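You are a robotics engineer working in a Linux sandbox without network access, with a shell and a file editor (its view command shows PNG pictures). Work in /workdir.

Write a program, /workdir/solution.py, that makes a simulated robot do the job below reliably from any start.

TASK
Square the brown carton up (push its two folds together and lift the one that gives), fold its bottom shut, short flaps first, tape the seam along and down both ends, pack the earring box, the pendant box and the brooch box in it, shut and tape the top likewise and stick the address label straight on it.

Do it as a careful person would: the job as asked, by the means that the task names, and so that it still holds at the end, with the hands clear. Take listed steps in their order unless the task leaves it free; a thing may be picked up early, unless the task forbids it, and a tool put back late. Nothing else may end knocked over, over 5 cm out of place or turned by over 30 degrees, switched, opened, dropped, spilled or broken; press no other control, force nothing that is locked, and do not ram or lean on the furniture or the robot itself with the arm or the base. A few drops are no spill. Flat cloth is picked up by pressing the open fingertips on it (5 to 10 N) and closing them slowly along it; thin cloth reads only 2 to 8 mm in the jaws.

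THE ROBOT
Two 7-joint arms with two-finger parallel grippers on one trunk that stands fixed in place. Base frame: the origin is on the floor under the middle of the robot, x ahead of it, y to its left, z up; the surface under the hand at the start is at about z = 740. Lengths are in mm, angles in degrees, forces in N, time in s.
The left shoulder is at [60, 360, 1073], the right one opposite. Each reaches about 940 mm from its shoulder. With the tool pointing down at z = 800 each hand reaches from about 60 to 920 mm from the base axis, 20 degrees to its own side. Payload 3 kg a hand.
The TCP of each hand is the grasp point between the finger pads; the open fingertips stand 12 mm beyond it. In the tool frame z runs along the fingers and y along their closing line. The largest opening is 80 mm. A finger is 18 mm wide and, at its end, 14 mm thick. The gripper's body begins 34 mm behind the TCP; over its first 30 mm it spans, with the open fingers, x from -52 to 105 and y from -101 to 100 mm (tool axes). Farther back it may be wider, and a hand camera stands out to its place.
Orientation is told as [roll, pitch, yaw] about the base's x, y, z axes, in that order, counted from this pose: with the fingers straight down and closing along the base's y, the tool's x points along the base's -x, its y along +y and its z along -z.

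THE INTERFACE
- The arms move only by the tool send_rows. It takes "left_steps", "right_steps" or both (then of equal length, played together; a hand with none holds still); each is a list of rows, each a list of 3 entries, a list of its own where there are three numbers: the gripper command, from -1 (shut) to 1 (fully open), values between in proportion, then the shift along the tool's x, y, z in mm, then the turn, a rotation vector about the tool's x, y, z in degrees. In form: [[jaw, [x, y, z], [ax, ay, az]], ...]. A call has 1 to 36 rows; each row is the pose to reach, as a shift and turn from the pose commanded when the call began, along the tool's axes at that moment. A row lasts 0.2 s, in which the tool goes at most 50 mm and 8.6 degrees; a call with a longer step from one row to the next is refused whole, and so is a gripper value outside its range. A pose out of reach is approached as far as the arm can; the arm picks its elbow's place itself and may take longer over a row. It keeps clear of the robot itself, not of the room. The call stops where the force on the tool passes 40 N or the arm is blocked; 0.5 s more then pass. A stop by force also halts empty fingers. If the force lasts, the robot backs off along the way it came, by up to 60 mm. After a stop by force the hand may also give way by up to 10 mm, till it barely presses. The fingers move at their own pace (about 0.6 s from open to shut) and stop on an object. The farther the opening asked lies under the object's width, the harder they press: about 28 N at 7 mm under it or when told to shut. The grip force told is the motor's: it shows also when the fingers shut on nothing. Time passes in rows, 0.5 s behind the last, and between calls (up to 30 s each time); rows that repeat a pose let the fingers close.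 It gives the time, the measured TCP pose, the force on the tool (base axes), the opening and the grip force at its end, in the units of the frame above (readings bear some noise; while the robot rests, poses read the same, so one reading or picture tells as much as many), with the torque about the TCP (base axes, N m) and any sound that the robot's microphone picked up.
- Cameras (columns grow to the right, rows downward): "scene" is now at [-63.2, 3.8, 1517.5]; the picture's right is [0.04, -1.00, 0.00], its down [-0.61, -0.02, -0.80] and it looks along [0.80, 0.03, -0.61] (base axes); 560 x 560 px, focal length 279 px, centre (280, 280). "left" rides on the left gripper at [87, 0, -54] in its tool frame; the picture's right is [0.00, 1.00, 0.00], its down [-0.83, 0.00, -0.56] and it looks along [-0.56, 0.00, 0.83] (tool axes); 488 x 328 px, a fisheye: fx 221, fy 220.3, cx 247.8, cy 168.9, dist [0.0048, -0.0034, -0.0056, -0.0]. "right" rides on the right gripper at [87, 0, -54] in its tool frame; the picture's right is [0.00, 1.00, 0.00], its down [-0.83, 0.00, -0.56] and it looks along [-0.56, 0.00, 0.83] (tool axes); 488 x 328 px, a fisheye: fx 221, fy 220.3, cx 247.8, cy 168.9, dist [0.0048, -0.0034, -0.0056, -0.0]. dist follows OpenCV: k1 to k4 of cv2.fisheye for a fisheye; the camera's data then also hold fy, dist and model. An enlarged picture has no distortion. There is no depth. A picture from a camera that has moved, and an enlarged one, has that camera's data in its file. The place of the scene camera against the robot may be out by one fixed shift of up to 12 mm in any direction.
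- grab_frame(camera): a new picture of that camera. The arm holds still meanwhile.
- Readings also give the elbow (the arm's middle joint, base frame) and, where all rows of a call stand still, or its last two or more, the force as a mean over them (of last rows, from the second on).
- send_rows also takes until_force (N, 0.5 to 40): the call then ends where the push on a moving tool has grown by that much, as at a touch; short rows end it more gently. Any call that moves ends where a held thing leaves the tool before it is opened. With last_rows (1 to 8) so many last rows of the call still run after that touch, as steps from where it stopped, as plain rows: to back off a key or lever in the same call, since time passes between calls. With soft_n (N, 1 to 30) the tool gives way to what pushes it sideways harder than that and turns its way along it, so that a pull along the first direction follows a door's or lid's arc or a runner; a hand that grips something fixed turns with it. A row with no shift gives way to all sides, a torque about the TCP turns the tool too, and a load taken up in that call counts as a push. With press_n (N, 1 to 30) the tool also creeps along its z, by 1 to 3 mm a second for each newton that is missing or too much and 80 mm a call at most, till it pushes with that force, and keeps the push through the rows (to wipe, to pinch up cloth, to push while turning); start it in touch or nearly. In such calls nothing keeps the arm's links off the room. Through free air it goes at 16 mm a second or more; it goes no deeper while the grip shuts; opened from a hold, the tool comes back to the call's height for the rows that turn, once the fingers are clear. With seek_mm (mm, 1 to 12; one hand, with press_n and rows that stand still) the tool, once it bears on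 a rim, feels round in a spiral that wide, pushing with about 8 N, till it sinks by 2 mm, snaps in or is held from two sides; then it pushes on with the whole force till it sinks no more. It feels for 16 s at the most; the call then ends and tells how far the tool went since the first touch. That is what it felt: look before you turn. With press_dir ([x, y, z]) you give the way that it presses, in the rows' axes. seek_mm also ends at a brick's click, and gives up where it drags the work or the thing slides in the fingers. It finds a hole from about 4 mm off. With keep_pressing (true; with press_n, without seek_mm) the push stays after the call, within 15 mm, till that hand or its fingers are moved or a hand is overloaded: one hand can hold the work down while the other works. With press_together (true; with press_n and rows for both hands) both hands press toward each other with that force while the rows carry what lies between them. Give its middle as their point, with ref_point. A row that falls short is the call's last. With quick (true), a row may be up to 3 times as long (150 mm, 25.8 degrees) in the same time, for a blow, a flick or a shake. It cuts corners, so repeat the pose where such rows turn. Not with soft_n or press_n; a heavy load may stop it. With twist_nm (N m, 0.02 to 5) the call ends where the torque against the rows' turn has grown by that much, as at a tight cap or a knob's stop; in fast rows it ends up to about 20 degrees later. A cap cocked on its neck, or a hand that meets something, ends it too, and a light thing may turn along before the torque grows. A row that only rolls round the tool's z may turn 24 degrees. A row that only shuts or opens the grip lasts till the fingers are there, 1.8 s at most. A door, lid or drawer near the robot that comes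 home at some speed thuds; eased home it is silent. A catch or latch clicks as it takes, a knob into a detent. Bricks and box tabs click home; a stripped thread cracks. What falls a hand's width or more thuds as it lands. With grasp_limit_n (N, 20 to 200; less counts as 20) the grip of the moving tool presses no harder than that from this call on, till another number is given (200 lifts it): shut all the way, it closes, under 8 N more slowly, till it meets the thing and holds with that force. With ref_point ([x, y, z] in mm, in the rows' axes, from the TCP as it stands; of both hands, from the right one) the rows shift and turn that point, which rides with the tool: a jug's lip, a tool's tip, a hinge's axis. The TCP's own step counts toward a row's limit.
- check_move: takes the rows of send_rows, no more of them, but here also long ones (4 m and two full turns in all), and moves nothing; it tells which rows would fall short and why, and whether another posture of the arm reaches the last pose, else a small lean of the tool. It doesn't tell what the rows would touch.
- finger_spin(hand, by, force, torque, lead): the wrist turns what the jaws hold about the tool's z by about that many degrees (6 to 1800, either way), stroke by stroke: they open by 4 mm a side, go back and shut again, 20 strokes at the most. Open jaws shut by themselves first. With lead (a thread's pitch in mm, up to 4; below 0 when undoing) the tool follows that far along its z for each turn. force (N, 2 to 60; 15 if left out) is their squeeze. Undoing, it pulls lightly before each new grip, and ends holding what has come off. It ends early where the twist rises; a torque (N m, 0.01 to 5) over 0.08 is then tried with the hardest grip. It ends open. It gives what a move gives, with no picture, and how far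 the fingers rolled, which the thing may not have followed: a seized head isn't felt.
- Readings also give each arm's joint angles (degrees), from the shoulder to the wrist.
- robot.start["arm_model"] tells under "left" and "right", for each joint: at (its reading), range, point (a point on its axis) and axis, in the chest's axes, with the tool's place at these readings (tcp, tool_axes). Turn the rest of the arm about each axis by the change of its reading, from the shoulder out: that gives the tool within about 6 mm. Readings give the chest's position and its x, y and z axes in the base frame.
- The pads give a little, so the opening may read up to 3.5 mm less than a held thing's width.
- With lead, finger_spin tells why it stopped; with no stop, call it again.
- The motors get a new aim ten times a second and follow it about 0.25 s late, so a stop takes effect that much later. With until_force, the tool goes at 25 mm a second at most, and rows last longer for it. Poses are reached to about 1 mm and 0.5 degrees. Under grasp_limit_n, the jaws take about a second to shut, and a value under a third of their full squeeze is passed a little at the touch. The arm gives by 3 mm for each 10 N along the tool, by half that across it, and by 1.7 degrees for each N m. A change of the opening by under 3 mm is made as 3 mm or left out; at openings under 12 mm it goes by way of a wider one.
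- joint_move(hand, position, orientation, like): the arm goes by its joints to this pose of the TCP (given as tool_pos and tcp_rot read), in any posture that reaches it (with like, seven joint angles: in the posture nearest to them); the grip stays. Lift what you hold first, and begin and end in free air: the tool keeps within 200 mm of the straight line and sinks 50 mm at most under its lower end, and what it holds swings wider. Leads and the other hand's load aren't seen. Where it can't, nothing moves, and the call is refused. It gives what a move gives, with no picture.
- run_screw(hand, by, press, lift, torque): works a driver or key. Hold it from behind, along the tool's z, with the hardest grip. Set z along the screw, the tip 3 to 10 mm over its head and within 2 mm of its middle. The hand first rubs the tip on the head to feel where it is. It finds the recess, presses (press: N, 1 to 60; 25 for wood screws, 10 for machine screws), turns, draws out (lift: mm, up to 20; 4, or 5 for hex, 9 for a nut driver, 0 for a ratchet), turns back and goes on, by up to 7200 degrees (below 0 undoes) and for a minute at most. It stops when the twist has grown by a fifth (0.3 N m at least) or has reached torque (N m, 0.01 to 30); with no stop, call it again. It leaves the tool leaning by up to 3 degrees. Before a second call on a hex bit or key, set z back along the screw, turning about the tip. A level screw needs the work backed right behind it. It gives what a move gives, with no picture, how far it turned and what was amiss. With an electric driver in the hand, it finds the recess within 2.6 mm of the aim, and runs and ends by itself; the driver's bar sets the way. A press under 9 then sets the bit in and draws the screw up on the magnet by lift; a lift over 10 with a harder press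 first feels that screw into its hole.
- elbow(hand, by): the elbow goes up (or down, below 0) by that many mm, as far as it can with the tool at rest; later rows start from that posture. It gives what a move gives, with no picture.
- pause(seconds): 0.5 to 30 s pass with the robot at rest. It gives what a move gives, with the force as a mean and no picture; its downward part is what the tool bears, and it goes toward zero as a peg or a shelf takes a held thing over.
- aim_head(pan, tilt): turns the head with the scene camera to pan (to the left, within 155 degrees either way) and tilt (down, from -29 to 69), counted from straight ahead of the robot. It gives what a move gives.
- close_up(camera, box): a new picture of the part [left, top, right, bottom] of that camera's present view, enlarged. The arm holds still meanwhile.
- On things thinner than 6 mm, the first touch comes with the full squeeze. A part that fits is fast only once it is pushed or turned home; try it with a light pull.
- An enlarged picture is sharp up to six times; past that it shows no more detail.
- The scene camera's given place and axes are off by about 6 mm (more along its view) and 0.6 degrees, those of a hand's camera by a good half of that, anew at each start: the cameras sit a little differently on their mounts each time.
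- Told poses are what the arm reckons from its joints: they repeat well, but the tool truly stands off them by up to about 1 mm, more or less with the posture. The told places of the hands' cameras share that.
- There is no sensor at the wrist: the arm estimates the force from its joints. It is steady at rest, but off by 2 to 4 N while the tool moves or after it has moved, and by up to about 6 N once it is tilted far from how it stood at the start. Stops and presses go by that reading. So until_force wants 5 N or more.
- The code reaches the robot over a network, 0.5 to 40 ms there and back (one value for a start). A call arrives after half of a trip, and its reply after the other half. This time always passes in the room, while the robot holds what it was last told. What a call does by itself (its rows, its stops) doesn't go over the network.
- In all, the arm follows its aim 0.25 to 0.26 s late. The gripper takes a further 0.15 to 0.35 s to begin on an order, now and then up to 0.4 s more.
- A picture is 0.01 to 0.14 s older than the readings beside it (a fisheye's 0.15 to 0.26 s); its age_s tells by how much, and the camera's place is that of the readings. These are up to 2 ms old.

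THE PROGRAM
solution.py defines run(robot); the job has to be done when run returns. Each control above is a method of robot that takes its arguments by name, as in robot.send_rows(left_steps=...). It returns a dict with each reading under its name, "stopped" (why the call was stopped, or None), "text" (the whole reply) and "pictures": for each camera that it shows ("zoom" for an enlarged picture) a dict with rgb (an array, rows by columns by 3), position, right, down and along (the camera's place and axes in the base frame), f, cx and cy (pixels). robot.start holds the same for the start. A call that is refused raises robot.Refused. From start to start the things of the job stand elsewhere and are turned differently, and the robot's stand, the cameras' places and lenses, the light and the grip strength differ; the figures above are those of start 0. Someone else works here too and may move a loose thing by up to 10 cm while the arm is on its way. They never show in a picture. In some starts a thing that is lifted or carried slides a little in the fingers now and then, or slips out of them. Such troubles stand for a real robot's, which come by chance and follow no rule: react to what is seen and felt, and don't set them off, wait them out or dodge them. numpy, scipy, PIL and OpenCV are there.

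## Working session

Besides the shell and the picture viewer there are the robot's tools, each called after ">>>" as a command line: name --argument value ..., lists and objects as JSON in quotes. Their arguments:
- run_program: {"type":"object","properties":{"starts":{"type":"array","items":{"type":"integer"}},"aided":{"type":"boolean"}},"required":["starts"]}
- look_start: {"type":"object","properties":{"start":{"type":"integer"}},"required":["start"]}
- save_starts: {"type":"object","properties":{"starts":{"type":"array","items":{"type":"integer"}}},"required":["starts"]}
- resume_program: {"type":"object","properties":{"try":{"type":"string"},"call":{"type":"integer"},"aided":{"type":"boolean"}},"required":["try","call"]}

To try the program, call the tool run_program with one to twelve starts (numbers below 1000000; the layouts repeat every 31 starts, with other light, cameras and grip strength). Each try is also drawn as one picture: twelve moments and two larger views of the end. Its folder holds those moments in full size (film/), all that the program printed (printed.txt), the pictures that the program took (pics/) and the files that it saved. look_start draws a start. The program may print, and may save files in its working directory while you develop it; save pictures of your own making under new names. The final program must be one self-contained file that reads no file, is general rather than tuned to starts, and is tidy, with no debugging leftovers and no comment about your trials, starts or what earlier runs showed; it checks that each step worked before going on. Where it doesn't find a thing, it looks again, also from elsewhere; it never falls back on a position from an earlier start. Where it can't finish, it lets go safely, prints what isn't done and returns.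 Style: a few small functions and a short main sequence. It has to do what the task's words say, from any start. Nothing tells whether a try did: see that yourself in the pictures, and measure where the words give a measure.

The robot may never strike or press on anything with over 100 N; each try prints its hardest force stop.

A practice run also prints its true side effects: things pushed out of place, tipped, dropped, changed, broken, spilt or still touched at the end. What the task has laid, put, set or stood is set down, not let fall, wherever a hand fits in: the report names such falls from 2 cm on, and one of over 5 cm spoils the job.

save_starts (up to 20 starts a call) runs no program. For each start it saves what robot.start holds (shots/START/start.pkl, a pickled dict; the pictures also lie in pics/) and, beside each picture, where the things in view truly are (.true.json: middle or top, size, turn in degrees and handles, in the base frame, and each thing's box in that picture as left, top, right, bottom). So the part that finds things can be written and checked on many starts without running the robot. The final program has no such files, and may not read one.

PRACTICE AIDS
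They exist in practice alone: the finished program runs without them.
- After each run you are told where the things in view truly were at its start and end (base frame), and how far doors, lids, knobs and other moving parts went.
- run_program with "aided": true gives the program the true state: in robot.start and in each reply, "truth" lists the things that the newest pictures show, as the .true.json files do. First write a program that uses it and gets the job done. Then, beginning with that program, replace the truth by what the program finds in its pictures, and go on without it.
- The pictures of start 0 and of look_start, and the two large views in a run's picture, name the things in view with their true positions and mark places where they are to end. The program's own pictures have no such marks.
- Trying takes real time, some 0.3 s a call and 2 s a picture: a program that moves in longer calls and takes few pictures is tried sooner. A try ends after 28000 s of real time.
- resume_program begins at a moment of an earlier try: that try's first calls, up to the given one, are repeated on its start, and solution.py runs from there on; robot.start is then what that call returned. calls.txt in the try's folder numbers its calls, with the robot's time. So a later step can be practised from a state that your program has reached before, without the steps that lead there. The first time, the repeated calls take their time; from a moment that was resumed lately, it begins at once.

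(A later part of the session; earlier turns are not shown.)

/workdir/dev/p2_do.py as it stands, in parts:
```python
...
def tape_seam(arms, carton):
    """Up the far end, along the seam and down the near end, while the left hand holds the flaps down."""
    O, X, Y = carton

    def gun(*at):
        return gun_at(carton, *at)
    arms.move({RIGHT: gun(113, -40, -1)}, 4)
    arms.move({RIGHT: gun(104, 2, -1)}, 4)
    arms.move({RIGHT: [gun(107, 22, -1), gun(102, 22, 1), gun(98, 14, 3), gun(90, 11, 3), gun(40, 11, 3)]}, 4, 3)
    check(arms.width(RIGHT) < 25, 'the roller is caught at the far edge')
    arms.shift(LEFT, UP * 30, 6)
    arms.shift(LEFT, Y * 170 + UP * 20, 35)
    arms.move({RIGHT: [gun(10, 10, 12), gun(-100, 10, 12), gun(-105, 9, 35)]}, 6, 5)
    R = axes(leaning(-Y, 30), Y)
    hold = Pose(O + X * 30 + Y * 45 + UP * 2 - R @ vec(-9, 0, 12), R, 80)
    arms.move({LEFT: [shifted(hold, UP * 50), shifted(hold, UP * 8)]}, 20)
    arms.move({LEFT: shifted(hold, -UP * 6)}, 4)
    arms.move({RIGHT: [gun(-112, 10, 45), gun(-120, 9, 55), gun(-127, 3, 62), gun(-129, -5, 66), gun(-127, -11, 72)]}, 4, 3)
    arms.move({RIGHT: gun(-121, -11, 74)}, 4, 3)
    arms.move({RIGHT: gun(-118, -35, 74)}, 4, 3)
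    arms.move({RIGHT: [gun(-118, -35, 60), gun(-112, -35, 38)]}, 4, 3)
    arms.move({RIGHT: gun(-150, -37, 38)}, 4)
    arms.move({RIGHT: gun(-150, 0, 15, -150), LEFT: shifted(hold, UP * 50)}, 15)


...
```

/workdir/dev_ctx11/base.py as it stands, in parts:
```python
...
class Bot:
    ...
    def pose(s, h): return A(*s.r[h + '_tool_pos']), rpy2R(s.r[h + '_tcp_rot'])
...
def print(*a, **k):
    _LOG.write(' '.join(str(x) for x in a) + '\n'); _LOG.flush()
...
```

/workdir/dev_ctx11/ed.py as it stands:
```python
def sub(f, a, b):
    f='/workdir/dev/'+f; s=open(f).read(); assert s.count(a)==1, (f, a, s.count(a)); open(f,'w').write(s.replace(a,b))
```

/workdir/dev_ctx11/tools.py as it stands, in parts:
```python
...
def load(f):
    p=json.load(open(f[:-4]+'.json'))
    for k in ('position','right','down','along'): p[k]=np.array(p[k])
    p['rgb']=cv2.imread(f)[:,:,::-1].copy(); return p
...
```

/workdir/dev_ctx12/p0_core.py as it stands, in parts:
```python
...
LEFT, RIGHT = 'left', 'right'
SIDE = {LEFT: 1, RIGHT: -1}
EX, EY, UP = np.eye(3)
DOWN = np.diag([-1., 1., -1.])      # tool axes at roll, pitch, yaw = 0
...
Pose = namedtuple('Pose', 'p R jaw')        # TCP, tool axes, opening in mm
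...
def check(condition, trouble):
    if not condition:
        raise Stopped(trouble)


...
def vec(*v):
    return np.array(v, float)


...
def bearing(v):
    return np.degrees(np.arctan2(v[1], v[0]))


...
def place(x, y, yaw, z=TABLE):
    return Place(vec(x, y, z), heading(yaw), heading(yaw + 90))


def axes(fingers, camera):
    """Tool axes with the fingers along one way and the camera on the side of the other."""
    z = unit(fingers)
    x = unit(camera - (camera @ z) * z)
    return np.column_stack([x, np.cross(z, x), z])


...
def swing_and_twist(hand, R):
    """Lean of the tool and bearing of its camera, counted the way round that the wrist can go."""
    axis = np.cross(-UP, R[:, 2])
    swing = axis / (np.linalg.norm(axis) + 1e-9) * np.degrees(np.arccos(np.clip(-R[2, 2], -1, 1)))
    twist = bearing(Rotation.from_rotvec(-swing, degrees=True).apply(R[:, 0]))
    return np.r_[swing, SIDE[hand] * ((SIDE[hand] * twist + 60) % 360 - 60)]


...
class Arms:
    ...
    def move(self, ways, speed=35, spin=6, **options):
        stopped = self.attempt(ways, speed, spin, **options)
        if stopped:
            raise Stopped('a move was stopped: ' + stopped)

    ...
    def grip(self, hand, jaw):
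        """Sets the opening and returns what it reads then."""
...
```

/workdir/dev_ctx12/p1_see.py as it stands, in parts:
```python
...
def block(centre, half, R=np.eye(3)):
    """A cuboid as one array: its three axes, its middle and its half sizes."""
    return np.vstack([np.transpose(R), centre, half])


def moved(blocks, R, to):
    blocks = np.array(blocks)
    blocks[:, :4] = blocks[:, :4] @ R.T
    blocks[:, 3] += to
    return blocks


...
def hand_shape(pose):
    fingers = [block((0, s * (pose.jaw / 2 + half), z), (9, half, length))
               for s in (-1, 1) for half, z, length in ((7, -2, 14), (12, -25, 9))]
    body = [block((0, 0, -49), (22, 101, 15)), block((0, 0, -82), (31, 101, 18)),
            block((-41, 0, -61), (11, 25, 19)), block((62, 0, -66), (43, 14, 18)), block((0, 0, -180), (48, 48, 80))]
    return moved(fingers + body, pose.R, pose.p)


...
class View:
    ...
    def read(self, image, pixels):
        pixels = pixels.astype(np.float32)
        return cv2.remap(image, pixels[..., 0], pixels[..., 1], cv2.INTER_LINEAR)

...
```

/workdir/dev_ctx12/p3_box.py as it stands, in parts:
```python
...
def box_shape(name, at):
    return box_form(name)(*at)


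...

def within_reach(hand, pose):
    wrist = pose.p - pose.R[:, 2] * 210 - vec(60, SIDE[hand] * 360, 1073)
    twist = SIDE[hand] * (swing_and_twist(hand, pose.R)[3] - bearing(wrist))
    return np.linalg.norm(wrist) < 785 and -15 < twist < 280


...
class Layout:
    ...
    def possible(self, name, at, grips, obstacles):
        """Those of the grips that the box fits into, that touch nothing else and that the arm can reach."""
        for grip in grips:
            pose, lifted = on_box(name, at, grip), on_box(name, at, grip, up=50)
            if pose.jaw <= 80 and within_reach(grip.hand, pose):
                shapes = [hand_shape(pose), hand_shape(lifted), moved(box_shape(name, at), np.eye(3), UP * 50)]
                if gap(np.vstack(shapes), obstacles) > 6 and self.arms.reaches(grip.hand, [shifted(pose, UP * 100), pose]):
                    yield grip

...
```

```bash
cd /workdir && cat dev/aid.py mp.sh final.sh dev/t5.py dev/ed.py brief.py
```

```text
# ------------------------------------------------------------ dev only
import json, pickle, sys, time
_LOG = open('log.txt', 'a')
def log(*a):
    _LOG.write(' '.join(str(x) for x in a) + '\n'); _LOG.flush()
np.set_printoptions(precision=1, suppress=True, linewidth=200)
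_SH = {'bottom': 'b', 'top': 't', 'left': 'L', 'right': 'R', 'front': 'F', 'back': 'B', 'flap': '', 'wall': 'w', 'brown': '', 'carton': ''}
def truth(r):
    T = r.get('truth', []); T = T['things'] if isinstance(T, dict) else T
    return {t['name']: t for t in T}
class Counted:
    def __init__(s, robot): s._r = robot; s.n = 0; s.start = robot.start; s.Refused = robot.Refused; s.last = robot.start; s.heard = ''
    def __getattr__(s, name):
        f = getattr(s._r, name)
        def g(**k):
            r = f(**k); s.n += 1
            if 'truth' in r: s.last = r
            s.heard += ''.join(l.replace('heard:', '') for l in r['text'].split('\n') if 'heard' in l)
            return r
        return g
_R = [None]; _KEPT = []; _SHARES = []
def state(arms):
    T = truth(arms.robot.last)
    a = ' '.join(sorted(''.join(_SH.get(w, w) for w in n.split()) + '=%d' % t['now'] for n, t in T.items() if 'now' in t and abs(t['now']) > 1.5 and not ('bottom' in n and abs(t['now'] - 90) < 1.5) and 'back wall' not in n and 'right wall' not in n))
    c = ['%s:%d,%d,%d/%d/%d' % (n[:3], *t['centre'], t['yaw'], t.get('tilt') or 0) for n, t in T.items() if n in ('brown carton', 'address label', 'red tape gun', *BOXES)]
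    return ' '.join([*[(f"{h[0]}F{arms.force(h).round().astype(int)}w{arms.width(h):.0f}"+(f"g{arms.now[h+'_gripper_force']:.0f}" if arms.holding[h] else '')).replace('  ', ' ').replace('[ ', '[') for h in SIDE], a, *c])
def after(owner, name):
    def deco(post):
        f = getattr(owner, name)
        def g(*a, **k):
            try: r = f(*a, **k)
            except Failed as e:
                post(e, *a, **k); raise
            post(r, *a, **k); return r
        g.__name__ = name; setattr(owner, name, g)
    return deco
@after(Arms, 'attempt')
def _(r, arms, *a, **k):
    fr = sys._getframe(2)
    while fr.f_code.co_name in ('move', 'shift', 'travel', 'g', 'attempt'): fr = fr.f_back
    log('#%d' % arms.robot.n, '%s:%d' % (fr.f_code.co_name, fr.f_lineno - fr.f_code.co_firstlineno), state(arms), 'HEARD' + arms.robot.heard if arms.robot.heard else '', 'STOP ' + r if r else ''); arms.robot.heard = ''
def keep(eyes, camera, view):
    _KEPT.append(dict(n=eyes.robot.n, camera=camera, picture=view.picture, error=view.error.copy(), hand=None if camera == 'scene' else tuple(eyes.arms.measured(camera, eyes.arms.width(camera))), truth=truth(eyes.robot.last), told=[]))
after(Eyes, 'head')(lambda v, eyes, *a: keep(eyes, 'scene', v))
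after(Eyes, 'hand')(lambda v, eyes, hand: keep(eyes, hand, v))
_refine = refine
def refine(*a, **k):
    r = _refine(*a, **k); _SHARES.append('%.2f' % r[1]); return r
def told(what, pose, rim=None):
    if not _KEPT: return
    T = _KEPT[-1]['truth']; err = ''; sh = ','.join(_SHARES); _SHARES.clear()
    if pose is None or isinstance(pose, Exception): return log('   see #%d' % _R[0].n, what, 'NONE', sh, pose)
    _KEPT[-1]['told'].append((what, pose, sh, rim))
    t = T.get(what) or (T.get('brown carton') if what in ('lying', 'standing') else None)
    if t:
        c = vec(*t['centre'][:2]); yaw = t['yaw'] + 90 * (what in ('pendant box', 'address label'))
        if what == 'standing':
            n = heading(t['yaw'] + 90)[:2]; c = c + n * 76.75 * np.sign((pose[:2] - c) @ n)
        err = 'err %s' % np.r_[pose[:2] - c, wrap(pose[2] - yaw, 90 if 'ear' in what else 180)]
    log('   see #%d' % _R[0].n, _KEPT[-1]['camera'][0], what, pose.round().astype(int), sh, err)
def _pl(p, more=()): return np.r_[p.O[:2], bearing(p.X), list(more)]
def _bad(r): return r is None or isinstance(r, Exception)
after(Eyes, 'lying')(lambda r, *a: told('lying', r if _bad(r) else _pl(*r)))
after(Eyes, 'standing')(lambda r, e, g, *a: told('standing', r if _bad(r) else _pl(*r), g.O[2]))
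after(Eyes, 'pale_things')(lambda r, e, v, shapes, *a: [(_SHARES.clear(), told(n, r.get(n))) for n in shapes if n in BOXES])
after(Eyes, 'box_below')(lambda r, e, h, n, g: told(n, r))
after(Eyes, 'label')(lambda r, *a: told('address label', r if _bad(r) else _pl(r)))
after(Eyes, 'label_on')(lambda r, *a: told('address label', r if _bad(r) else _pl(r)))
after(Eyes, 'taped')(lambda r, *a: log('   taped', r))
after(Eyes, 'gun_below')(lambda r, *a: told('red tape gun', r if _bad(r) else np.r_[(r.O + r.X * 26 + r.Y * 15.5)[:2], bearing(r.X)]))
after(Eyes, 'calibrate')(lambda r, e, *a: (log('   calibrated', r, *_SHARES, *[x.round(1).tolist() for x in e.errors.values()]), _SHARES.clear()))
def dump():
    pickle.dump(_KEPT, open('views.pkl', 'wb'))
if 'Job' in globals():
    after(Layout, 'plan')(lambda r, lay, boxes: log('   plan', [lay.fault(n, boxes) for n in boxes], *['%s %s %s%d/%d %s;' % (m.act.__name__[:4], m.name[:3], m.grip.hand[0], m.grip.quarter, m.grip.tilt, m.to.astype(int)) for m in r]))
    after(Job, 'look_round')(lambda r, j: log('   table', j.eyes.table, j.places and j.places.flat.O))
    _let_go = Job.let_go
    def let_go(job):
        log('TROUBLE', sys.exc_info()[1] or sys._getframe(1).f_locals.get('reason'), state(job.arms)); job.eyes.head(vec(680, -100, 800), 450); _let_go(job)
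    Job.let_go = let_go
    _do = Job.do
    def do(job, step):
        log('== #%d' % job.arms.robot.n, getattr(step, '__name__', None) or step.args, 't=%d' % job.arms.now['t'], time.strftime('%H:%M:%S')); return _do(job, step)
    Job.do = do
    _run = run
    def run(robot):
        _R[0] = Counted(robot)
        try: _run(_R[0])
        finally: log('== end', time.strftime('%H:%M:%S')); dump()
#!/bin/bash
cd /workdir/dev; cat p0_core.py p1_see.py p2_do.py p3_box.py p4_job.py aid.py "$@" > /workdir/solution.py; python3 -c "exec(open('/workdir/solution.py').read())"
#!/bin/bash
cd /workdir/dev; cat p0_core.py p1_see.py p2_do.py p3_box.py p4_job.py > /workdir/solution.py; python3 -c "exec(open('/workdir/solution.py').read())"
exec(open('/workdir/dev/vt.py').read())
E0 = [304,360,309,259,367,222,261,262,309,309,359,295,363,369,316,352,220,361,211,405,322,305,220,316,365,415,310,304,316,420,315]
ims = []
def draw(im, blocks, col):
    for b in blocks:
        pts = np.array([b[3] + (np.array(s) * b[4]) @ b[:3] for s in product((-1, 1), repeat=3)])
        h = cv2.convexHull(np.c_[450 - pts[:, 1], 1000 - pts[:, 0]].astype(np.int32) // 2); cv2.polylines(im, [h], True, col, 1)
class A:
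    K = set()
    def reaches(s, hand, way):
        A.K.add((hand, np.round([p.p for p in way]).tobytes(), way[0].R.round(2).tobytes())); return 'SEED' not in os.environ or all(np.linalg.norm(p.p - p.R[:, 2] * 210 - vec(60, SIDE[hand] * 360, 1073)) < 790 for p in way) and int(abs(way[0].R.sum()) * 7 + 3 * len(hand)) % 7
for s in map(int, sys.argv[1:]) if sys.argv[1:] else range(31):
    T = layout(s); t0 = time.time(); table = Table((582 if s in (1,10,12,15,23,25) else 530) + int(os.environ.get('SEED', 0)) % 5, E0[s])
    ci = T['brown carton inside']; flat = place(*(vec(*ci['top'][:2], 0) + heading(ci['yaw'] + 90) * 45)[:2], ci['yaw'])
    L = T['address label']; label = place(*L['centre'][:2], L['yaw'] + 90, 815)
    boxes = {n: vec(*T[n]['centre'][:2], T[n]['yaw'] + 90 * (n == 'pendant box')) for n in BOXES}
    gy = [-562,-506,-555,-660,-520,-680,-643,-620,-550,-555,-467,-632,-505,-543,-605,-575,-700,-533,-690,-518,-600,-595,-675,-600,-530,-542,-548,-622,-545,-485,-578][s] + 16
    P = Places(table, Pose(vec(700, gy - 16, 769), DOWN, 0))
    fixed = np.vstack([feeder_shape(label), lying_shape(*flat.O[:2], bearing(flat.X))])
    zone = P.work_zone(flat); out = []
    im = np.zeros((260, 400, 3), np.uint8); draw(im, zone, (60, 60, 60)); draw(im, fixed, (200, 150, 50)); draw(im, region(table.front, 1100, -600, table.left), (255,255,255))
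    rs = np.random.RandomState(int(os.environ.get('SEED', 0)) * 100 + s)
    def disturb(carton):
        if 'SEED' not in os.environ: return
        for _ in range(30):
            n = list(boxes)[rs.randint(len(boxes))]; at = boxes[n] + heading(rs.uniform(0, 360)) * rs.uniform(30, 100) + (0, 0, rs.uniform(-15, 15))
            obs = np.vstack([feeder_shape(label), carton, region(table.front + 390, 1200, -600, 600), region(0, 1200, table.left, 900), region(0, table.front, -600, 900)] + [box_shape(*o) for o in boxes.items() if o[0] != n])
            if gap(box_shape(n, at), obs) > 8: boxes[n] = at; return
    disturb(lying_shape(*flat.O[:2], bearing(flat.X)))
    for n in boxes: draw(im, box_shape(n, boxes[n]), (255, 60, 60))
    def arrange(lay):
        for it in range(9):
            q = lay.plan(boxes)
            if not q: break
            f, n, g, to = q[0]; out.append('%s:%s%s%d' % (n[:3], 'PULL' * (f is pull_box), g.hand[0], g.tilt)); boxes[n] = to
        f = [lay.fault(n, boxes) for n in boxes]
        if any(f): out.append('LEFT%s' % f)
    arrange(Layout(A(), table, feeder_shape(label), lying_shape(*flat.O[:2], bearing(flat.X)), P.packing, zone, 'earring box'))
    for n in boxes: draw(im, box_shape(n, boxes[n]), (60, 255, 60))
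    out.append('|'); arrange(Layout(A(), table, feeder_shape(label), lying_shape(*P.flat.O[:2], -90), P.packing, P.work_zone(P.flat), 'earring box'))
    for n in BOXES:
        if n[0] == 'e': disturb(standing_shape(RIM_UPRIGHT, *P.packing.O[:2], -90, 0, -46, 0, -46, 0))
        out.append('|'); lay = Layout(A(), table, feeder_shape(label), standing_shape(RIM_UPRIGHT, *P.packing.O[:2], -90, 0, -46, 0, -46, 0), P.packing, P.packing_zone(), n); arrange(lay)
        if lay.fault(n, boxes): out.append('FAIL')
        del boxes[n]
    cv2.putText(im, str(s), (360, 20), 0, .6, (255, 255, 255)); ims.append(im)
    print(s, int(P.flat.O[1]), *out, '%.0fs' % (time.time() - t0), len(A.K), flush=True); A.K.clear()
sheet(ims, 3, 400) if len(ims) < 10 else sheet(ims, 5, 240)
def sub(f, a, b):
    f='/workdir/dev/'+f; s=open(f).read(); assert s.count(a)==1, (f, a, s.count(a)); open(f,'w').write(s.replace(a,b))
import sys,re
"""brief log: hides good sightings and quiet moves; -v REGEX shows more"""
args=sys.argv[1:]; extra=None
if args[0]=='-v': extra=args[1]; args=args[2:]
for d in args:
    print('#####',d); step=[]
    def flush():
        if step: print(' '.join(step)); step.clear()
    for l in open(d+'/log.txt'):
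        l=re.sub(r'  +',' ',l.rstrip()).replace('[ ','[')
        show=extra and re.search(extra,l)
        if l.startswith('=='):
            p=l.split(); step.append(p[1]+' '+re.sub(r"[(',]",'',p[2])+(' '+p[-1] if p[1] in('#0','end') else '')); continue
        m=re.match(r' see #\d+ \w (.*?) \[(.*?)\] ?([\d.,]*) ?(err \[(.*)\])?',l)
        if m and not show:
            e=[abs(float(x)) for x in m[5].split()] if m[5] else [0,0,0]; w=m[1]; sh=[float(x) for x in m[3].split(',') if x] or [1]
            lim={'standing':(6.5,2.5,.6),'lying':(3,1.5,.66),'red tape gun':(10,3,0)}.get(w,(3.6,2,.76))
            if (max(e[:2])<lim[0] and e[2]<lim[1] or 'lying' in w and '#2 ' in l) and max(sh)>=lim[2] and (len(sh)==1 or w not in('standing',)): continue
        if l.startswith('#') and not show:
            F=[abs(int(x)) for g in re.findall(r'F\[(.*?)\]',l) for x in g.split()]
            if max(F)<31 and not re.search('STOP|snap|thud|crack',l): continue
            if 'STOP' not in l and max(F)<31: l=l.split(' lF')[0]+' '+l[l.find('HEARD'):]
        if 'calibrated True' in l: l=l[:22]
        flush(); print(l[:260])
    flush(); print(open(d+'/printed.txt').read()[-600:])
```

```bash
cd /workdir && cat > /tmp/e.py <<'EOF'
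exec(open('/workdir/dev/ed.py').read())
sub('p3_box.py', '''def within_reach(hand, pose):
    wrist = pose.p - pose.R[:, 2] * 210 - vec(60, SIDE[hand] * 360, 1073)
    twist = SIDE[hand] * (swing_and_twist(hand, pose.R)[3] - bearing(wrist))
    return np.linalg.norm(wrist) < 785 and -15 < twist < 280
''', '''def shoulder_to_wrist(hand, pose):
    return pose.p - pose.R[:, 2] * 210 - vec(60, SIDE[hand] * 360, 1073)


def within_reach(hand, pose):
    arm = shoulder_to_wrist(hand, pose)
    return np.linalg.norm(arm) < 785 and -15 < SIDE[hand] * (swing_and_twist(hand, pose.R)[3] - bearing(arm)) < 280


def wrist_shape(hand, pose):
    """The housing of the wrist, which stands out from the tool's axis towards the shoulder."""
    R = axes(pose.R[:, 2], -shoulder_to_wrist(hand, pose))
    return block(pose.p + R @ vec(88, 0, -210), (55, 100, 55), R)[None]
''')
sub('p3_box.py', '''                shapes = [hand_shape(pose), hand_shape(lifted), moved(box_shape(name, at), np.eye(3), UP * 50)]
''', '''                shapes = [hand_shape(pose), hand_shape(lifted), wrist_shape(grip.hand, pose),
                          moved(box_shape(name, at), np.eye(3), UP * 50)]
''')
sub('t5.py', "Pose(vec(700, gy - 16, 769), DOWN, 0)", "place(700, gy - 16, 8, 769)")
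sub('p2_do.py', '''    arms.move({RIGHT: gun(104, 2, -1)}, 4)
''', '''    arms.move({RIGHT: gun(104, 2, -1)}, 4)
    check('rip' in arms.now['text'], 'no tape comes off the roll')
''')
EOF
python3 /tmp/e.py && cat dev/vt.py | head -30; cat t5_1.txt | head -40; grep -h -i "rip" runs/083_start157/log.txt | cut -c1-60,200-300 | head; ls runs/083_start157
```

```text
import sys, pickle, glob, time, os, json
for f in ('p0_core', 'p1_see', 'p2_do', 'p3_box'): exec(open('/workdir/dev/%s.py' % f).read())
np.set_printoptions(precision=1, suppress=True, linewidth=200)
os.chdir('/workdir')
def overlay(view, blocks, S=2, crop=True):
    im = cv2.resize(view.picture['rgb'], None, fx=S, fy=S, interpolation=cv2.INTER_CUBIC).copy()
    m = view.match(blocks, 2); s = m.samples
    pp = view.project(on_blocks(blocks, s)[0])
    for p, a in zip(pp, m.met):
        cv2.circle(im, tuple(int(round(((v + .5) * S - .5) * 8)) for v in p), 10, (0, 255, 0) if a else (255, 0, 0), -1, cv2.LINE_AA, 3)
    if crop and len(pp):
        lo = np.maximum((pp.min(0) * S - 25).astype(int), 0); hi = (pp.max(0) * S + 25).astype(int); im = im[lo[1]:hi[1], lo[0]:hi[0]]
    return im
def sheet(ims, cols, w, f='/workdir/m.png'):
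    ims = [cv2.resize(i, None, fx=min(w / i.shape[1], w / i.shape[0]), fy=min(w / i.shape[1], w / i.shape[0]), interpolation=cv2.INTER_AREA) for i in ims]
    rows = []
    for r in range(0, len(ims), cols):
        h = max(i.shape[0] for i in ims[r:r + cols]); row = np.zeros((h, w * cols, 3), np.uint8)
        for k, i in enumerate(ims[r:r + cols]): row[:i.shape[0], k * w:k * w + i.shape[1]] = i[:, :w]
        rows.append(row)
    cv2.imwrite(f, np.vstack(rows)[:, :, ::-1])
def load(d):
    V = pickle.load(open(d + '/views.pkl', 'rb'))
    for v in V: v['view'] = View(v['picture'], v['error'], Pose(*v['hand']) if v['hand'] else None)
    return V
def true_box(v, n):
    t = v['truth'].get(n)
    return t and vec(*t['centre'][:2], t['yaw'] + 90 * (n == 'pendant box'))
def fake(view, edge=None):
    e = Eyes.__new__(Eyes); e.edge = edge; e.head = lambda *a: view; e.looks = lambda *a: [view]; e.hand = lambda *a: view
0 -179 ear:l0 | | | | 0s
1 -128 ear:l25 pen:l0 bro:l0 | | | | 0s
2 -179 ear:l0 bro:l45 | | | | 0s
3 -179 ear:l0 bro:l0 | | | | 0s
4 -122 bro:l0 | | ear:PULLl10 | | 1s
5 -179 bro:PULLl10 ear:l0 pen:l0 bro:l0 | | | | 1s
6 -179 pen:PULLr35 pen:r25 bro:l0 | | LEFT[0, 5, 0] | pen:PULLl35 pen:PULLl35 bro:l0 | 13s
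7 -179 ear:l0 bro:l25 | | | | 0s
8 -179 ear:l0 pen:l0 bro:l25 | | | | 1s
9 -179 pen:PULLr10 pen:l0 ear:l25 bro:r45 | | ear:l0 | | 35s
10 -130 ear:l25 bro:l0 | | | | 0s
11 -179 ear:l45 | | | | 0s
12 -126 pen:PULLl10 pen:l0 bro:l0 | | ear:PULLl35 | | 2s
13 -165 bro:l0 | | pen:l0 | | 0s
14 -173 pen:PULLr42 pen:PULLr42 pen:PULLr10 ear:l0 pen:PULLr10 pen:l25 | | | | 4s
15 -137 pen:PULLl10 ear:l0 bro:l25 | | bro:l0 | | 1s
16 -179 bro:PULLr35 ear:l0 pen:l0 bro:r45 | | bro:PULLl10 | | 2s
17 -156 ear:l0 pen:l45 bro:l0 | | | | 0s
18 -179 ear:l0 pen:l0 bro:l0 | | LEFT[0, 5, 0] | pen:PULLl35 | 9s
19 -138 ear:l0 | | LEFT[0, 5, 0] | bro:l0 | 1s
20 -167 pen:PULLl42 bro:l0 | | | | 1s
21 -179 pen:PULLl10 bro:PULLl42 | | | | 2s
22 -179 ear:l25 pen:l0 bro:l0 | | | | 0s
23 -137 ear:PULLr10 ear:l0 pen:l0 bro:r25 | | pen:PULLl42 | | 3s
24 -124 ear:l0 pen:l45 | | bro:l0 | | 1s
25 -137 bro:l25 | | | | 0s
26 -179 bro:PULLr10 ear:l0 pen:l0 bro:l0 | | | | 2s
27 -179 pen:PULLl42 bro:l0 | | | | 0s
28 -173 pen:PULLl10 ear:l25 pen:l25 | | bro:l45 | | 1s
29 -69 pen:PULLr42 pen:l0 bro:l0 | | | | 1s
30 -174 bro:PULLl10 ear:l0 | | | | 1s
#78 grip:5 lF[0 0 -2]w52 rF[1 -1 0]w80 Lw=2 bro:668,-182,742
#82 grip:5 lF[2 0 0]w74 rF[0 -1 0]w80 Lw=2 bro:668,-182,742/
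#93 grip:5 lF[-1 -2 3]w45 rF[-1 -1 -1]w80 Lw=2 bro:668,-182,
#97 grip:5 lF[-1 -1 -1]w67 rF[1 0 -1]w80 Lw=2 bro:668,-182,7
#164 grip:5 lF[1 2 0]w3 rF[1 0 0]w80 Lb=88 Lw=88 Rb=87 bro:5
#166 grip:5 lF[1 0 1]w72 rF[-1 -1 1]w80 Lb=88 Lw=87 Rb=86 br
#186 grip:5 lF[1 -1 0]w78 rF[0 -1 0]w22 Bb=43 Lb=88 Lw=88 br
#193 tape_seam:6 lF[-2 2 17]w29 rF[4 2 -2]w22g26 Lw=88 bro:6
#194 tape_seam:7 lF[-3 2 17]w29 rF[6 -1 -3]w23g26  bro:642,-
#195 tape_seam:8 lF[-1 2 16]w29 rF[2 -2 6]w22g26  bro:643,-1rip 
calls.txt
film
film.png
log.txt
pics
printed.txt
solution.py
views.pkl
```

```bash
cd /workdir && (timeout 550 python3 dev/t5.py 0 1 2 3 4 5 6 7 8 9 10 11 12 13 14 15 > t5_a.txt 2>&1 & timeout 550 python3 dev/t5.py 16 17 18 19 20 21 22 23 24 25 26 27 28 29 30 > t5_b.txt 2>&1; wait); cat t5_a.txt t5_b.txt
```

```text
0 -172 ear:l0 | | | | 0s 23
1 -116 ear:l25 pen:l0 bro:l0 | | | | 0s 43
2 -165 ear:l0 bro:l45 | | | | 1s 40
3 -180 ear:l0 bro:l0 | | | | 0s 58
4 -130 bro:l0 | | | | 0s 22
5 -180 bro:PULLl10 ear:l0 bro:l0 | | | | 1s 66
6 -180 pen:PULLr35 bro:l25 pen:r45 | | | | 3s 28
7 -180 ear:l0 bro:l25 | | | | 0s 50
8 -160 ear:l25 bro:l25 | | | | 1s 52
9 -165 pen:PULLl10 ear:l25 pen:r25 bro:r45 bro:r25 | | | | 11s 81
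10 -77 ear:l0 bro:l0 | | | | 1s 38
11 -180 ear:l25 | | | | 0s 15
12 -115 pen:PULLl10 pen:l0 bro:l0 | | | | 1s 46
13 -153 bro:l0 | | | | 0s 32
14 -180 pen:PULLr42 pen:PULLr42 pen:PULLr10 ear:l0 pen:PULLr10 pen:l0 | | | | 4s 43
15 -138 pen:PULLl10 ear:l0 bro:l25 | | | | 1s 38
16 -180 ear:l0 pen:l0 bro:l45 | | | | 1s 46
17 -143 ear:l0 bro:l0 | | | | 0s 47
18 -180 ear:l0 pen:l0 bro:l0 | | | | 1s 64
19 -128 ear:l0 | | | | 0s 10
20 -180 pen:PULLl10 bro:l0 | | | | 1s 34
21 -180 pen:PULLl10 | | | | 1s 12
22 -180 ear:l25 pen:l25 bro:l0 | | | | 1s 50
23 -138 ear:PULLr10 bro:PULLr42 ear:l0 pen:l0 bro:l45 | | | | 7s 59
24 -140 ear:l0 pen:l45 | | | | 1s 38
25 -138 bro:l25 | | | | 0s 16
26 -158 ear:l0 pen:l0 bro:l0 | | | | 1s 54
27 -180 pen:PULLl10 bro:l0 | | | | 1s 43
28 -155 pen:PULLl10 ear:l0 pen:l25 | | | | 1s 34
29 -95 pen:PULLr42 pen:l25 bro:l0 | | | | 1s 44
30 -180 bro:PULLl10 ear:l0 | | | | 1s 34
```

```bash
cd /workdir && for d in runs/083_* runs/079_*; do echo -n "$d: "; grep -h "tape_seam:7 " $d/log.txt | sed 's/.*\(HEARD.*\)/\1/' | cut -c1-30 | tr '\n' '|'; echo; done; grep -h -i "heard" -r runs/0[0-3]*/printed.txt runs/0[0-3]*/log.txt 2>/dev/null | cut -c1-200 | sort | uniq -c | sort -rn | head -8; python3 -c "
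import pickle
s=pickle.load(open('shots/0/start.pkl','rb')); print(s['text'][:1500])"
```

```text
runs/083_start157: HEARD rip |HEARD rip |HEARD rip, rip |
runs/083_start158: HEARD rip |HEARD rip, rip |
runs/083_start159: HEARD rip |HEARD rip |
runs/083_start161: HEARD rip |HEARD rip |
runs/083_start162: HEARD rip |HEARD rip |
runs/083_start163: HEARD rip |HEARD rip, rip |
runs/083_start164: HEARD rip |HEARD rip |
runs/083_start165: HEARD rip |HEARD rip, rip |
runs/083_start166: HEARD rip |HEARD rip |
runs/083_start168: HEARD rip |HEARD rip, rip |
runs/083_start169: HEARD rip, rip |HEARD rip, rip |
runs/083_start171: HEARD rip, rip |
runs/079_start110: HEARD rip |HEARD rip |HEARD rip |HEARD rip |HEARD rip |HEARD rip |HEARD rip |
runs/079_start116: HEARD rip |HEARD rip |
runs/079_start119: HEARD rip |HEARD rip |
runs/079_start120: HEARD rip |HEARD rip |
runs/079_start123: HEARD rip |
runs/079_start124: HEARD rip |
runs/079_start125: HEARD rip |HEARD rip |
runs/079_start129: HEARD rip |HEARD rip |
runs/079_start136: HEARD rip |HEARD rip |
runs/079_start139: HEARD rip |HEARD rip |
runs/079_start147: HEARD rip |HEARD rip |
runs/079_start152: HEARD rip |HEARD rip |
      1 tilt [ 431.2 -172.1 1082.6] F [1.9 0.2 2.8] T [0.1, -0.66, 0.17] w 22.0 | L [ 0.2  0.1 -1.4] Bb=90 Fb=90 Lb=90 Lw=88 Rb=90 Rw=88 [([633, -255, 866], -2.0, 90)] ['heard: rip, rip'] []
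      1 tilt [ 430.8 -171.6 1082.1] F [0.7 0.2 3.4] T [0.08, -0.52, 0.1] w 22.0 | L [ 0.   0.4 -1.3] Bb=90 Fb=90 Lb=90 Lw=88 Rb=90 Rw=88 [([633, -255, 866], -2.0, 90)] ['heard: rip, rip'] []
      1 heard: rip
      1 80 [ 744.6 -183.1 1115.9] F [0.9 0.7 7.9] T [0.15, -0.16, -0.02] w 22.0 | L [-4.2  0.6 17.9] [633.0, -256.0, 866.0] ['heard: rip'] []
      1 60 [ 725.  -182.6 1115.8] F [ 1.  -0.4  8.1] T [-0.03, -0.18, 0.01] w 22.0 | L [-4.3  0.3 17.7] [633.0, -256.0, 866.0] ['heard: rip'] []
      1 40 [ 706.  -182.2 1116.1] F [ 0.6 -0.8  8.2] T [0.02, 0.0, -0.08] w 22.0 | L [-4.2  0.3 17.5] [633.0, -256.0, 866.0] ['heard: rip'] []
      1 10 [ 636.8 -179.3 1116.3] F [ 0.3 -0.1  8.3] T [-0.06, -0.45, -0.07] w 22.0 | L [-0.5  0.8 -1.4] Bb=90 Fb=90 Lb=90 Lw=88 Rb=90 Rw=88 [([633, -255, 866], -2.0, 90)] ['heard: rip, rip'] []
      1 -70 [ 556.6 -176.9 1116.2] F [0.7 0.6 8.3] T [0.12, -0.3, 0.05] w 22.0 | L [-0.1  0.8 -1.7] Bb=90 Fb=90 Lb=90 Lw=88 Rb=90 Rw=88 [([633, -255, 866], -2.0, 90)] ['heard: rip'] []
t: 0.0
left_tool_pos: [504.7, 227.9, 1013.6]
left_tcp_rot: [0.0, 0.0, 0.0]
left_contact_force: [0.0, 0.0, 0.0]
left_ft_torque: [0.0, 0.0, 0.0]
left_grip_width: 79.9
left_gripper_force: 0.1
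left_joint angles: [10.3, -10.2, 6.2, 139.2, 1.4, 50.9, 15.5]
left_elbow: [83.1, 347.0, 1399.1]
right_tool_pos: [570.3, -337.8, 1070.6]
right_tcp_rot: [0.0, 0.0, 0.0]
right_contact_force: [0.0, 0.0, 0.0]
right_ft_torque: [0.0, 0.0, 0.0]
right_grip_width: 79.9
right_gripper_force: 0.0
right_joint angles: [2.5, -6.1, 0.0, 125.8, 0.0, 60.3, 2.5]
right_elbow: [108.1, -358.1, 1396.0]
chest position: [0.1, -0.2, 1073.0]
chest axes: [[1.0, 0.0, 0.0], [0.0, 1.0, 0.0], [0.0, 0.0, 1.0]]
head pan, tilt: [2.2, 37.3]
```

```bash
cd /workdir && for d in runs/083_*; do echo "$d: $(grep -h '^== ' $d/log.txt | grep -E 'look_round|put_label_on|press_label|put_gun_back|end' | awk '{print $3,$NF}' | tr '\n' ' ')"; done; grep -A22 "put_label_on" runs/083_start157/log.txt | cut -c1-230
```

```text
runs/083_start157: look_round 23:35:54 ('pendant 23:49:00 put_label_on 23:58:56 press_label 00:00:07 put_gun_back 00:01:05 00:01:05 00:01:05 
runs/083_start158: look_round 23:36:01 ('pendant 23:49:19 put_label_on 23:55:50 press_label 00:47:07 put_gun_back 01:31:10 01:31:10 01:31:10 
runs/083_start159: look_round 23:35:16 ('pendant 23:47:31 put_label_on 23:53:56 press_label 23:55:30 put_gun_back 23:56:33 23:56:33 23:56:33 
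runs/083_start161: look_round 23:35:52 ('pendant 23:50:24 put_label_on 23:57:14 press_label 23:58:34 put_gun_back 23:59:30 23:59:30 23:59:30 
runs/083_start162: look_round 23:35:19 ('pendant 23:48:29 put_label_on 23:55:16 press_label 23:56:31 put_gun_back 23:57:35 23:57:35 23:57:35 
runs/083_start163: look_round 23:35:22 ('pendant 23:49:05 put_label_on 23:55:31 press_label 23:56:59 put_gun_back 23:58:03 23:58:03 23:58:03 
runs/083_start164: look_round 23:35:15 ('pendant 23:55:23 put_label_on 00:02:10 press_label 00:03:27 put_gun_back 00:04:37 00:04:37 00:04:37 
runs/083_start165: look_round 23:36:31 ('pendant 23:49:08 put_label_on 23:55:44 press_label 23:57:01 put_gun_back 23:58:03 23:58:03 23:58:03 
runs/083_start166: look_round 23:35:55 ('pendant 23:48:52 put_label_on 23:55:25 press_label 23:56:40 put_gun_back 23:57:40 23:57:40 23:57:40 
runs/083_start168: look_round 23:36:34 ('pendant 23:49:51 put_label_on 23:56:30 press_label 00:44:59 put_gun_back 01:28:21 01:28:21 01:28:21 
runs/083_start169: look_round 23:36:37 ('pendant 23:52:32 put_label_on 23:59:16 press_label 00:00:26 put_gun_back 00:01:25 00:01:25 00:01:25 
runs/083_start171: look_round 23:36:33 ('pendant 23:50:43 23:59:01 23:59:01 
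== #419 put_label_on t=991 23:58:56
   see #420 address label NONE 0.25 None
   see #421 s address label [853  97  -5] 0.98,0.98,0.70,0.44,0.44,0.98,0.32 err [ 1.2 -0.4 -0.5]
#422 take_label:6 lF[0 1 1]w34 rF[0 0 0]w78 Bt=90 Ft=90 Lt=90 Lw=88 Rt=90 bro:631,-248,792/175/90 ear:636,-163,759/86/0 pen:636,-163,788/175/0 bro:636,-163,817/-95/0 add:852,97,815/-94/0  
#423 take_label:7 lF[1 0 1]w34 rF[0 0 0]w78 Bt=90 Ft=90 Lt=90 Lw=88 Rt=90 bro:631,-248,792/175/90 ear:636,-163,759/86/0 pen:636,-163,788/175/0 bro:636,-163,817/-95/0 add:852,97,815/-94/0  
#424 take_label:8 lF[8 0 6]w0 rF[0 0 0]w78 Bt=90 Ft=90 Lt=90 Lw=88 Rt=90 bro:631,-248,792/175/90 ear:636,-163,759/86/0 pen:636,-163,788/175/0 bro:636,-163,817/-95/0 add:856,96,827/-94/0  
#425 grip:5 lF[8 -1 6]w0 rF[0 0 -1]w78 Bt=90 Ft=90 Lt=90 Lw=88 Rt=90 bro:631,-248,792/175/90 ear:636,-163,759/86/0 pen:636,-163,788/175/0 bro:636,-163,817/-95/0 add:856,96,827/-94/0  
#426 take_label:10 lF[3 0 1]w0g26 rF[-1 0 0]w78 Bt=90 Ft=90 Lt=90 Lw=88 Rt=90 bro:631,-248,792/175/90 ear:636,-163,759/86/0 pen:636,-163,788/175/0 bro:636,-163,817/-95/0 add:801,101,882/-94/52  
#428 lay_label:8 lF[1 0 -1]w0g26 rF[0 0 2]w0 Bt=90 Ft=90 Lt=90 Lw=88 Rt=90 bro:631,-248,792/175/90 ear:636,-163,759/86/0 pen:636,-163,788/175/0 bro:636,-163,817/-95/0 add:650,-139,906/-95/45  
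#429 lay_label:9 lF[1 0 0]w0g26 rF[-8 1 19]w0 Bt=90 Ft=90 Lt=90 Lw=88 Rt=90 bro:632,-248,792/176/90 ear:636,-163,759/86/0 pen:636,-163,788/175/0 bro:636,-163,818/-95/0 add:651,-138,907/-95/43  
#430 lay_label:10 lF[1 1 2]w0g26 rF[-5 2 18]w0 Bt=90 Ft=90 Lt=90 Lw=88 Rt=90 bro:632,-248,792/176/90 ear:636,-164,758/86/0 pen:636,-163,787/175/0 bro:637,-163,817/-95/0 add:637,-137,858/-95/0  
#431 lay_label:12 lF[0 2 -2]w14 rF[-5 1 18]w0 Bt=90 Ft=90 Lt=89 Lw=88 Rt=89 bro:632,-248,792/176/90 ear:636,-164,759/86/0 pen:636,-163,788/175/0 bro:637,-163,818/-95/0 add:636,-137,857/-95/4  
#432 lay_label:13 lF[1 -1 0]w14 rF[-5 1 18]w0 Bt=90 Ft=90 Lt=90 Lw=88 Rt=90 bro:632,-248,792/176/90 ear:636,-164,759/86/0 pen:636,-163,788/175/0 bro:637,-163,817/-95/0 add:632,-137,846/-95/4  
#433 lay_label:14 lF[1 -1 -2]w14 rF[0 -2 0]w0 Bt=90 Ft=90 Lt=90 Lw=88 Rt=90 bro:632,-248,792/176/90 ear:636,-164,759/86/0 pen:636,-163,788/175/0 bro:636,-163,817/-95/0 add:632,-137,846/-95/3  
#434 park:3 lF[1 0 1]w78 rF[-1 0 0]w80 Bt=90 Ft=90 Lt=90 Rt=90 bro:632,-248,792/176/90 ear:636,-164,759/86/0 pen:636,-163,788/175/0 bro:636,-163,817/-95/0 add:632,-137,846/-95/3 red:746,-550,769/10/0  
   see #436 s standing [ 635 -171   -5] 0.72,0.85,0.84 err [-2.6  0.8 -0.7]
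   see #437 s address label [ 632 -136   -5] 1.00 err [ 0.4  0.8 -0.2]
== #437 press_label t=1043 00:00:07
   see #438 s address label [ 632 -136   -5] 1.00 err [ 0.4  0.8 -0.2]
#439 dab_label:4 lF[0 1 2]w78 rF[-2 0 0]w0 Bt=90 Ft=90 Lt=90 Lw=88 Rt=90 bro:632,-248,792/176/90 ear:636,-164,759/86/0 pen:636,-163,788/175/0 bro:636,-163,817/-95/0 add:632,-137,846/-95/3  
#440 grip:5 lF[0 1 2]w78 rF[-1 0 0]w0 Bt=90 Ft=90 Lt=90 Lw=88 Rt=90 bro:632,-248,792/176/90 ear:636,-164,759/86/0 pen:636,-163,788/175/0 bro:636,-163,817/-95/0 add:632,-137,846/-95/3  
#442 dab_label:7 lF[3 1 0]w78 rF[-2 0 0]w0g20 Bt=90 Ft=90 Lt=89 Lw=88 Rt=89 bro:632,-248,792/176/90 ear:637,-163,758/86/0 pen:637,-163,787/175/0 bro:637,-163,817/-95/0 add:633,-136,846/-95/3  
#443 grip:5 lF[2 1 0]w78 rF[-2 1 0]w22 Bt=90 Ft=90 Lt=89 Lw=88 Rt=89 bro:632,-248,792/176/90 ear:637,-163,758/86/0 pen:637,-163,787/175/0 bro:637,-163,817/-95/0 add:633,-136,846/-95/3  
```

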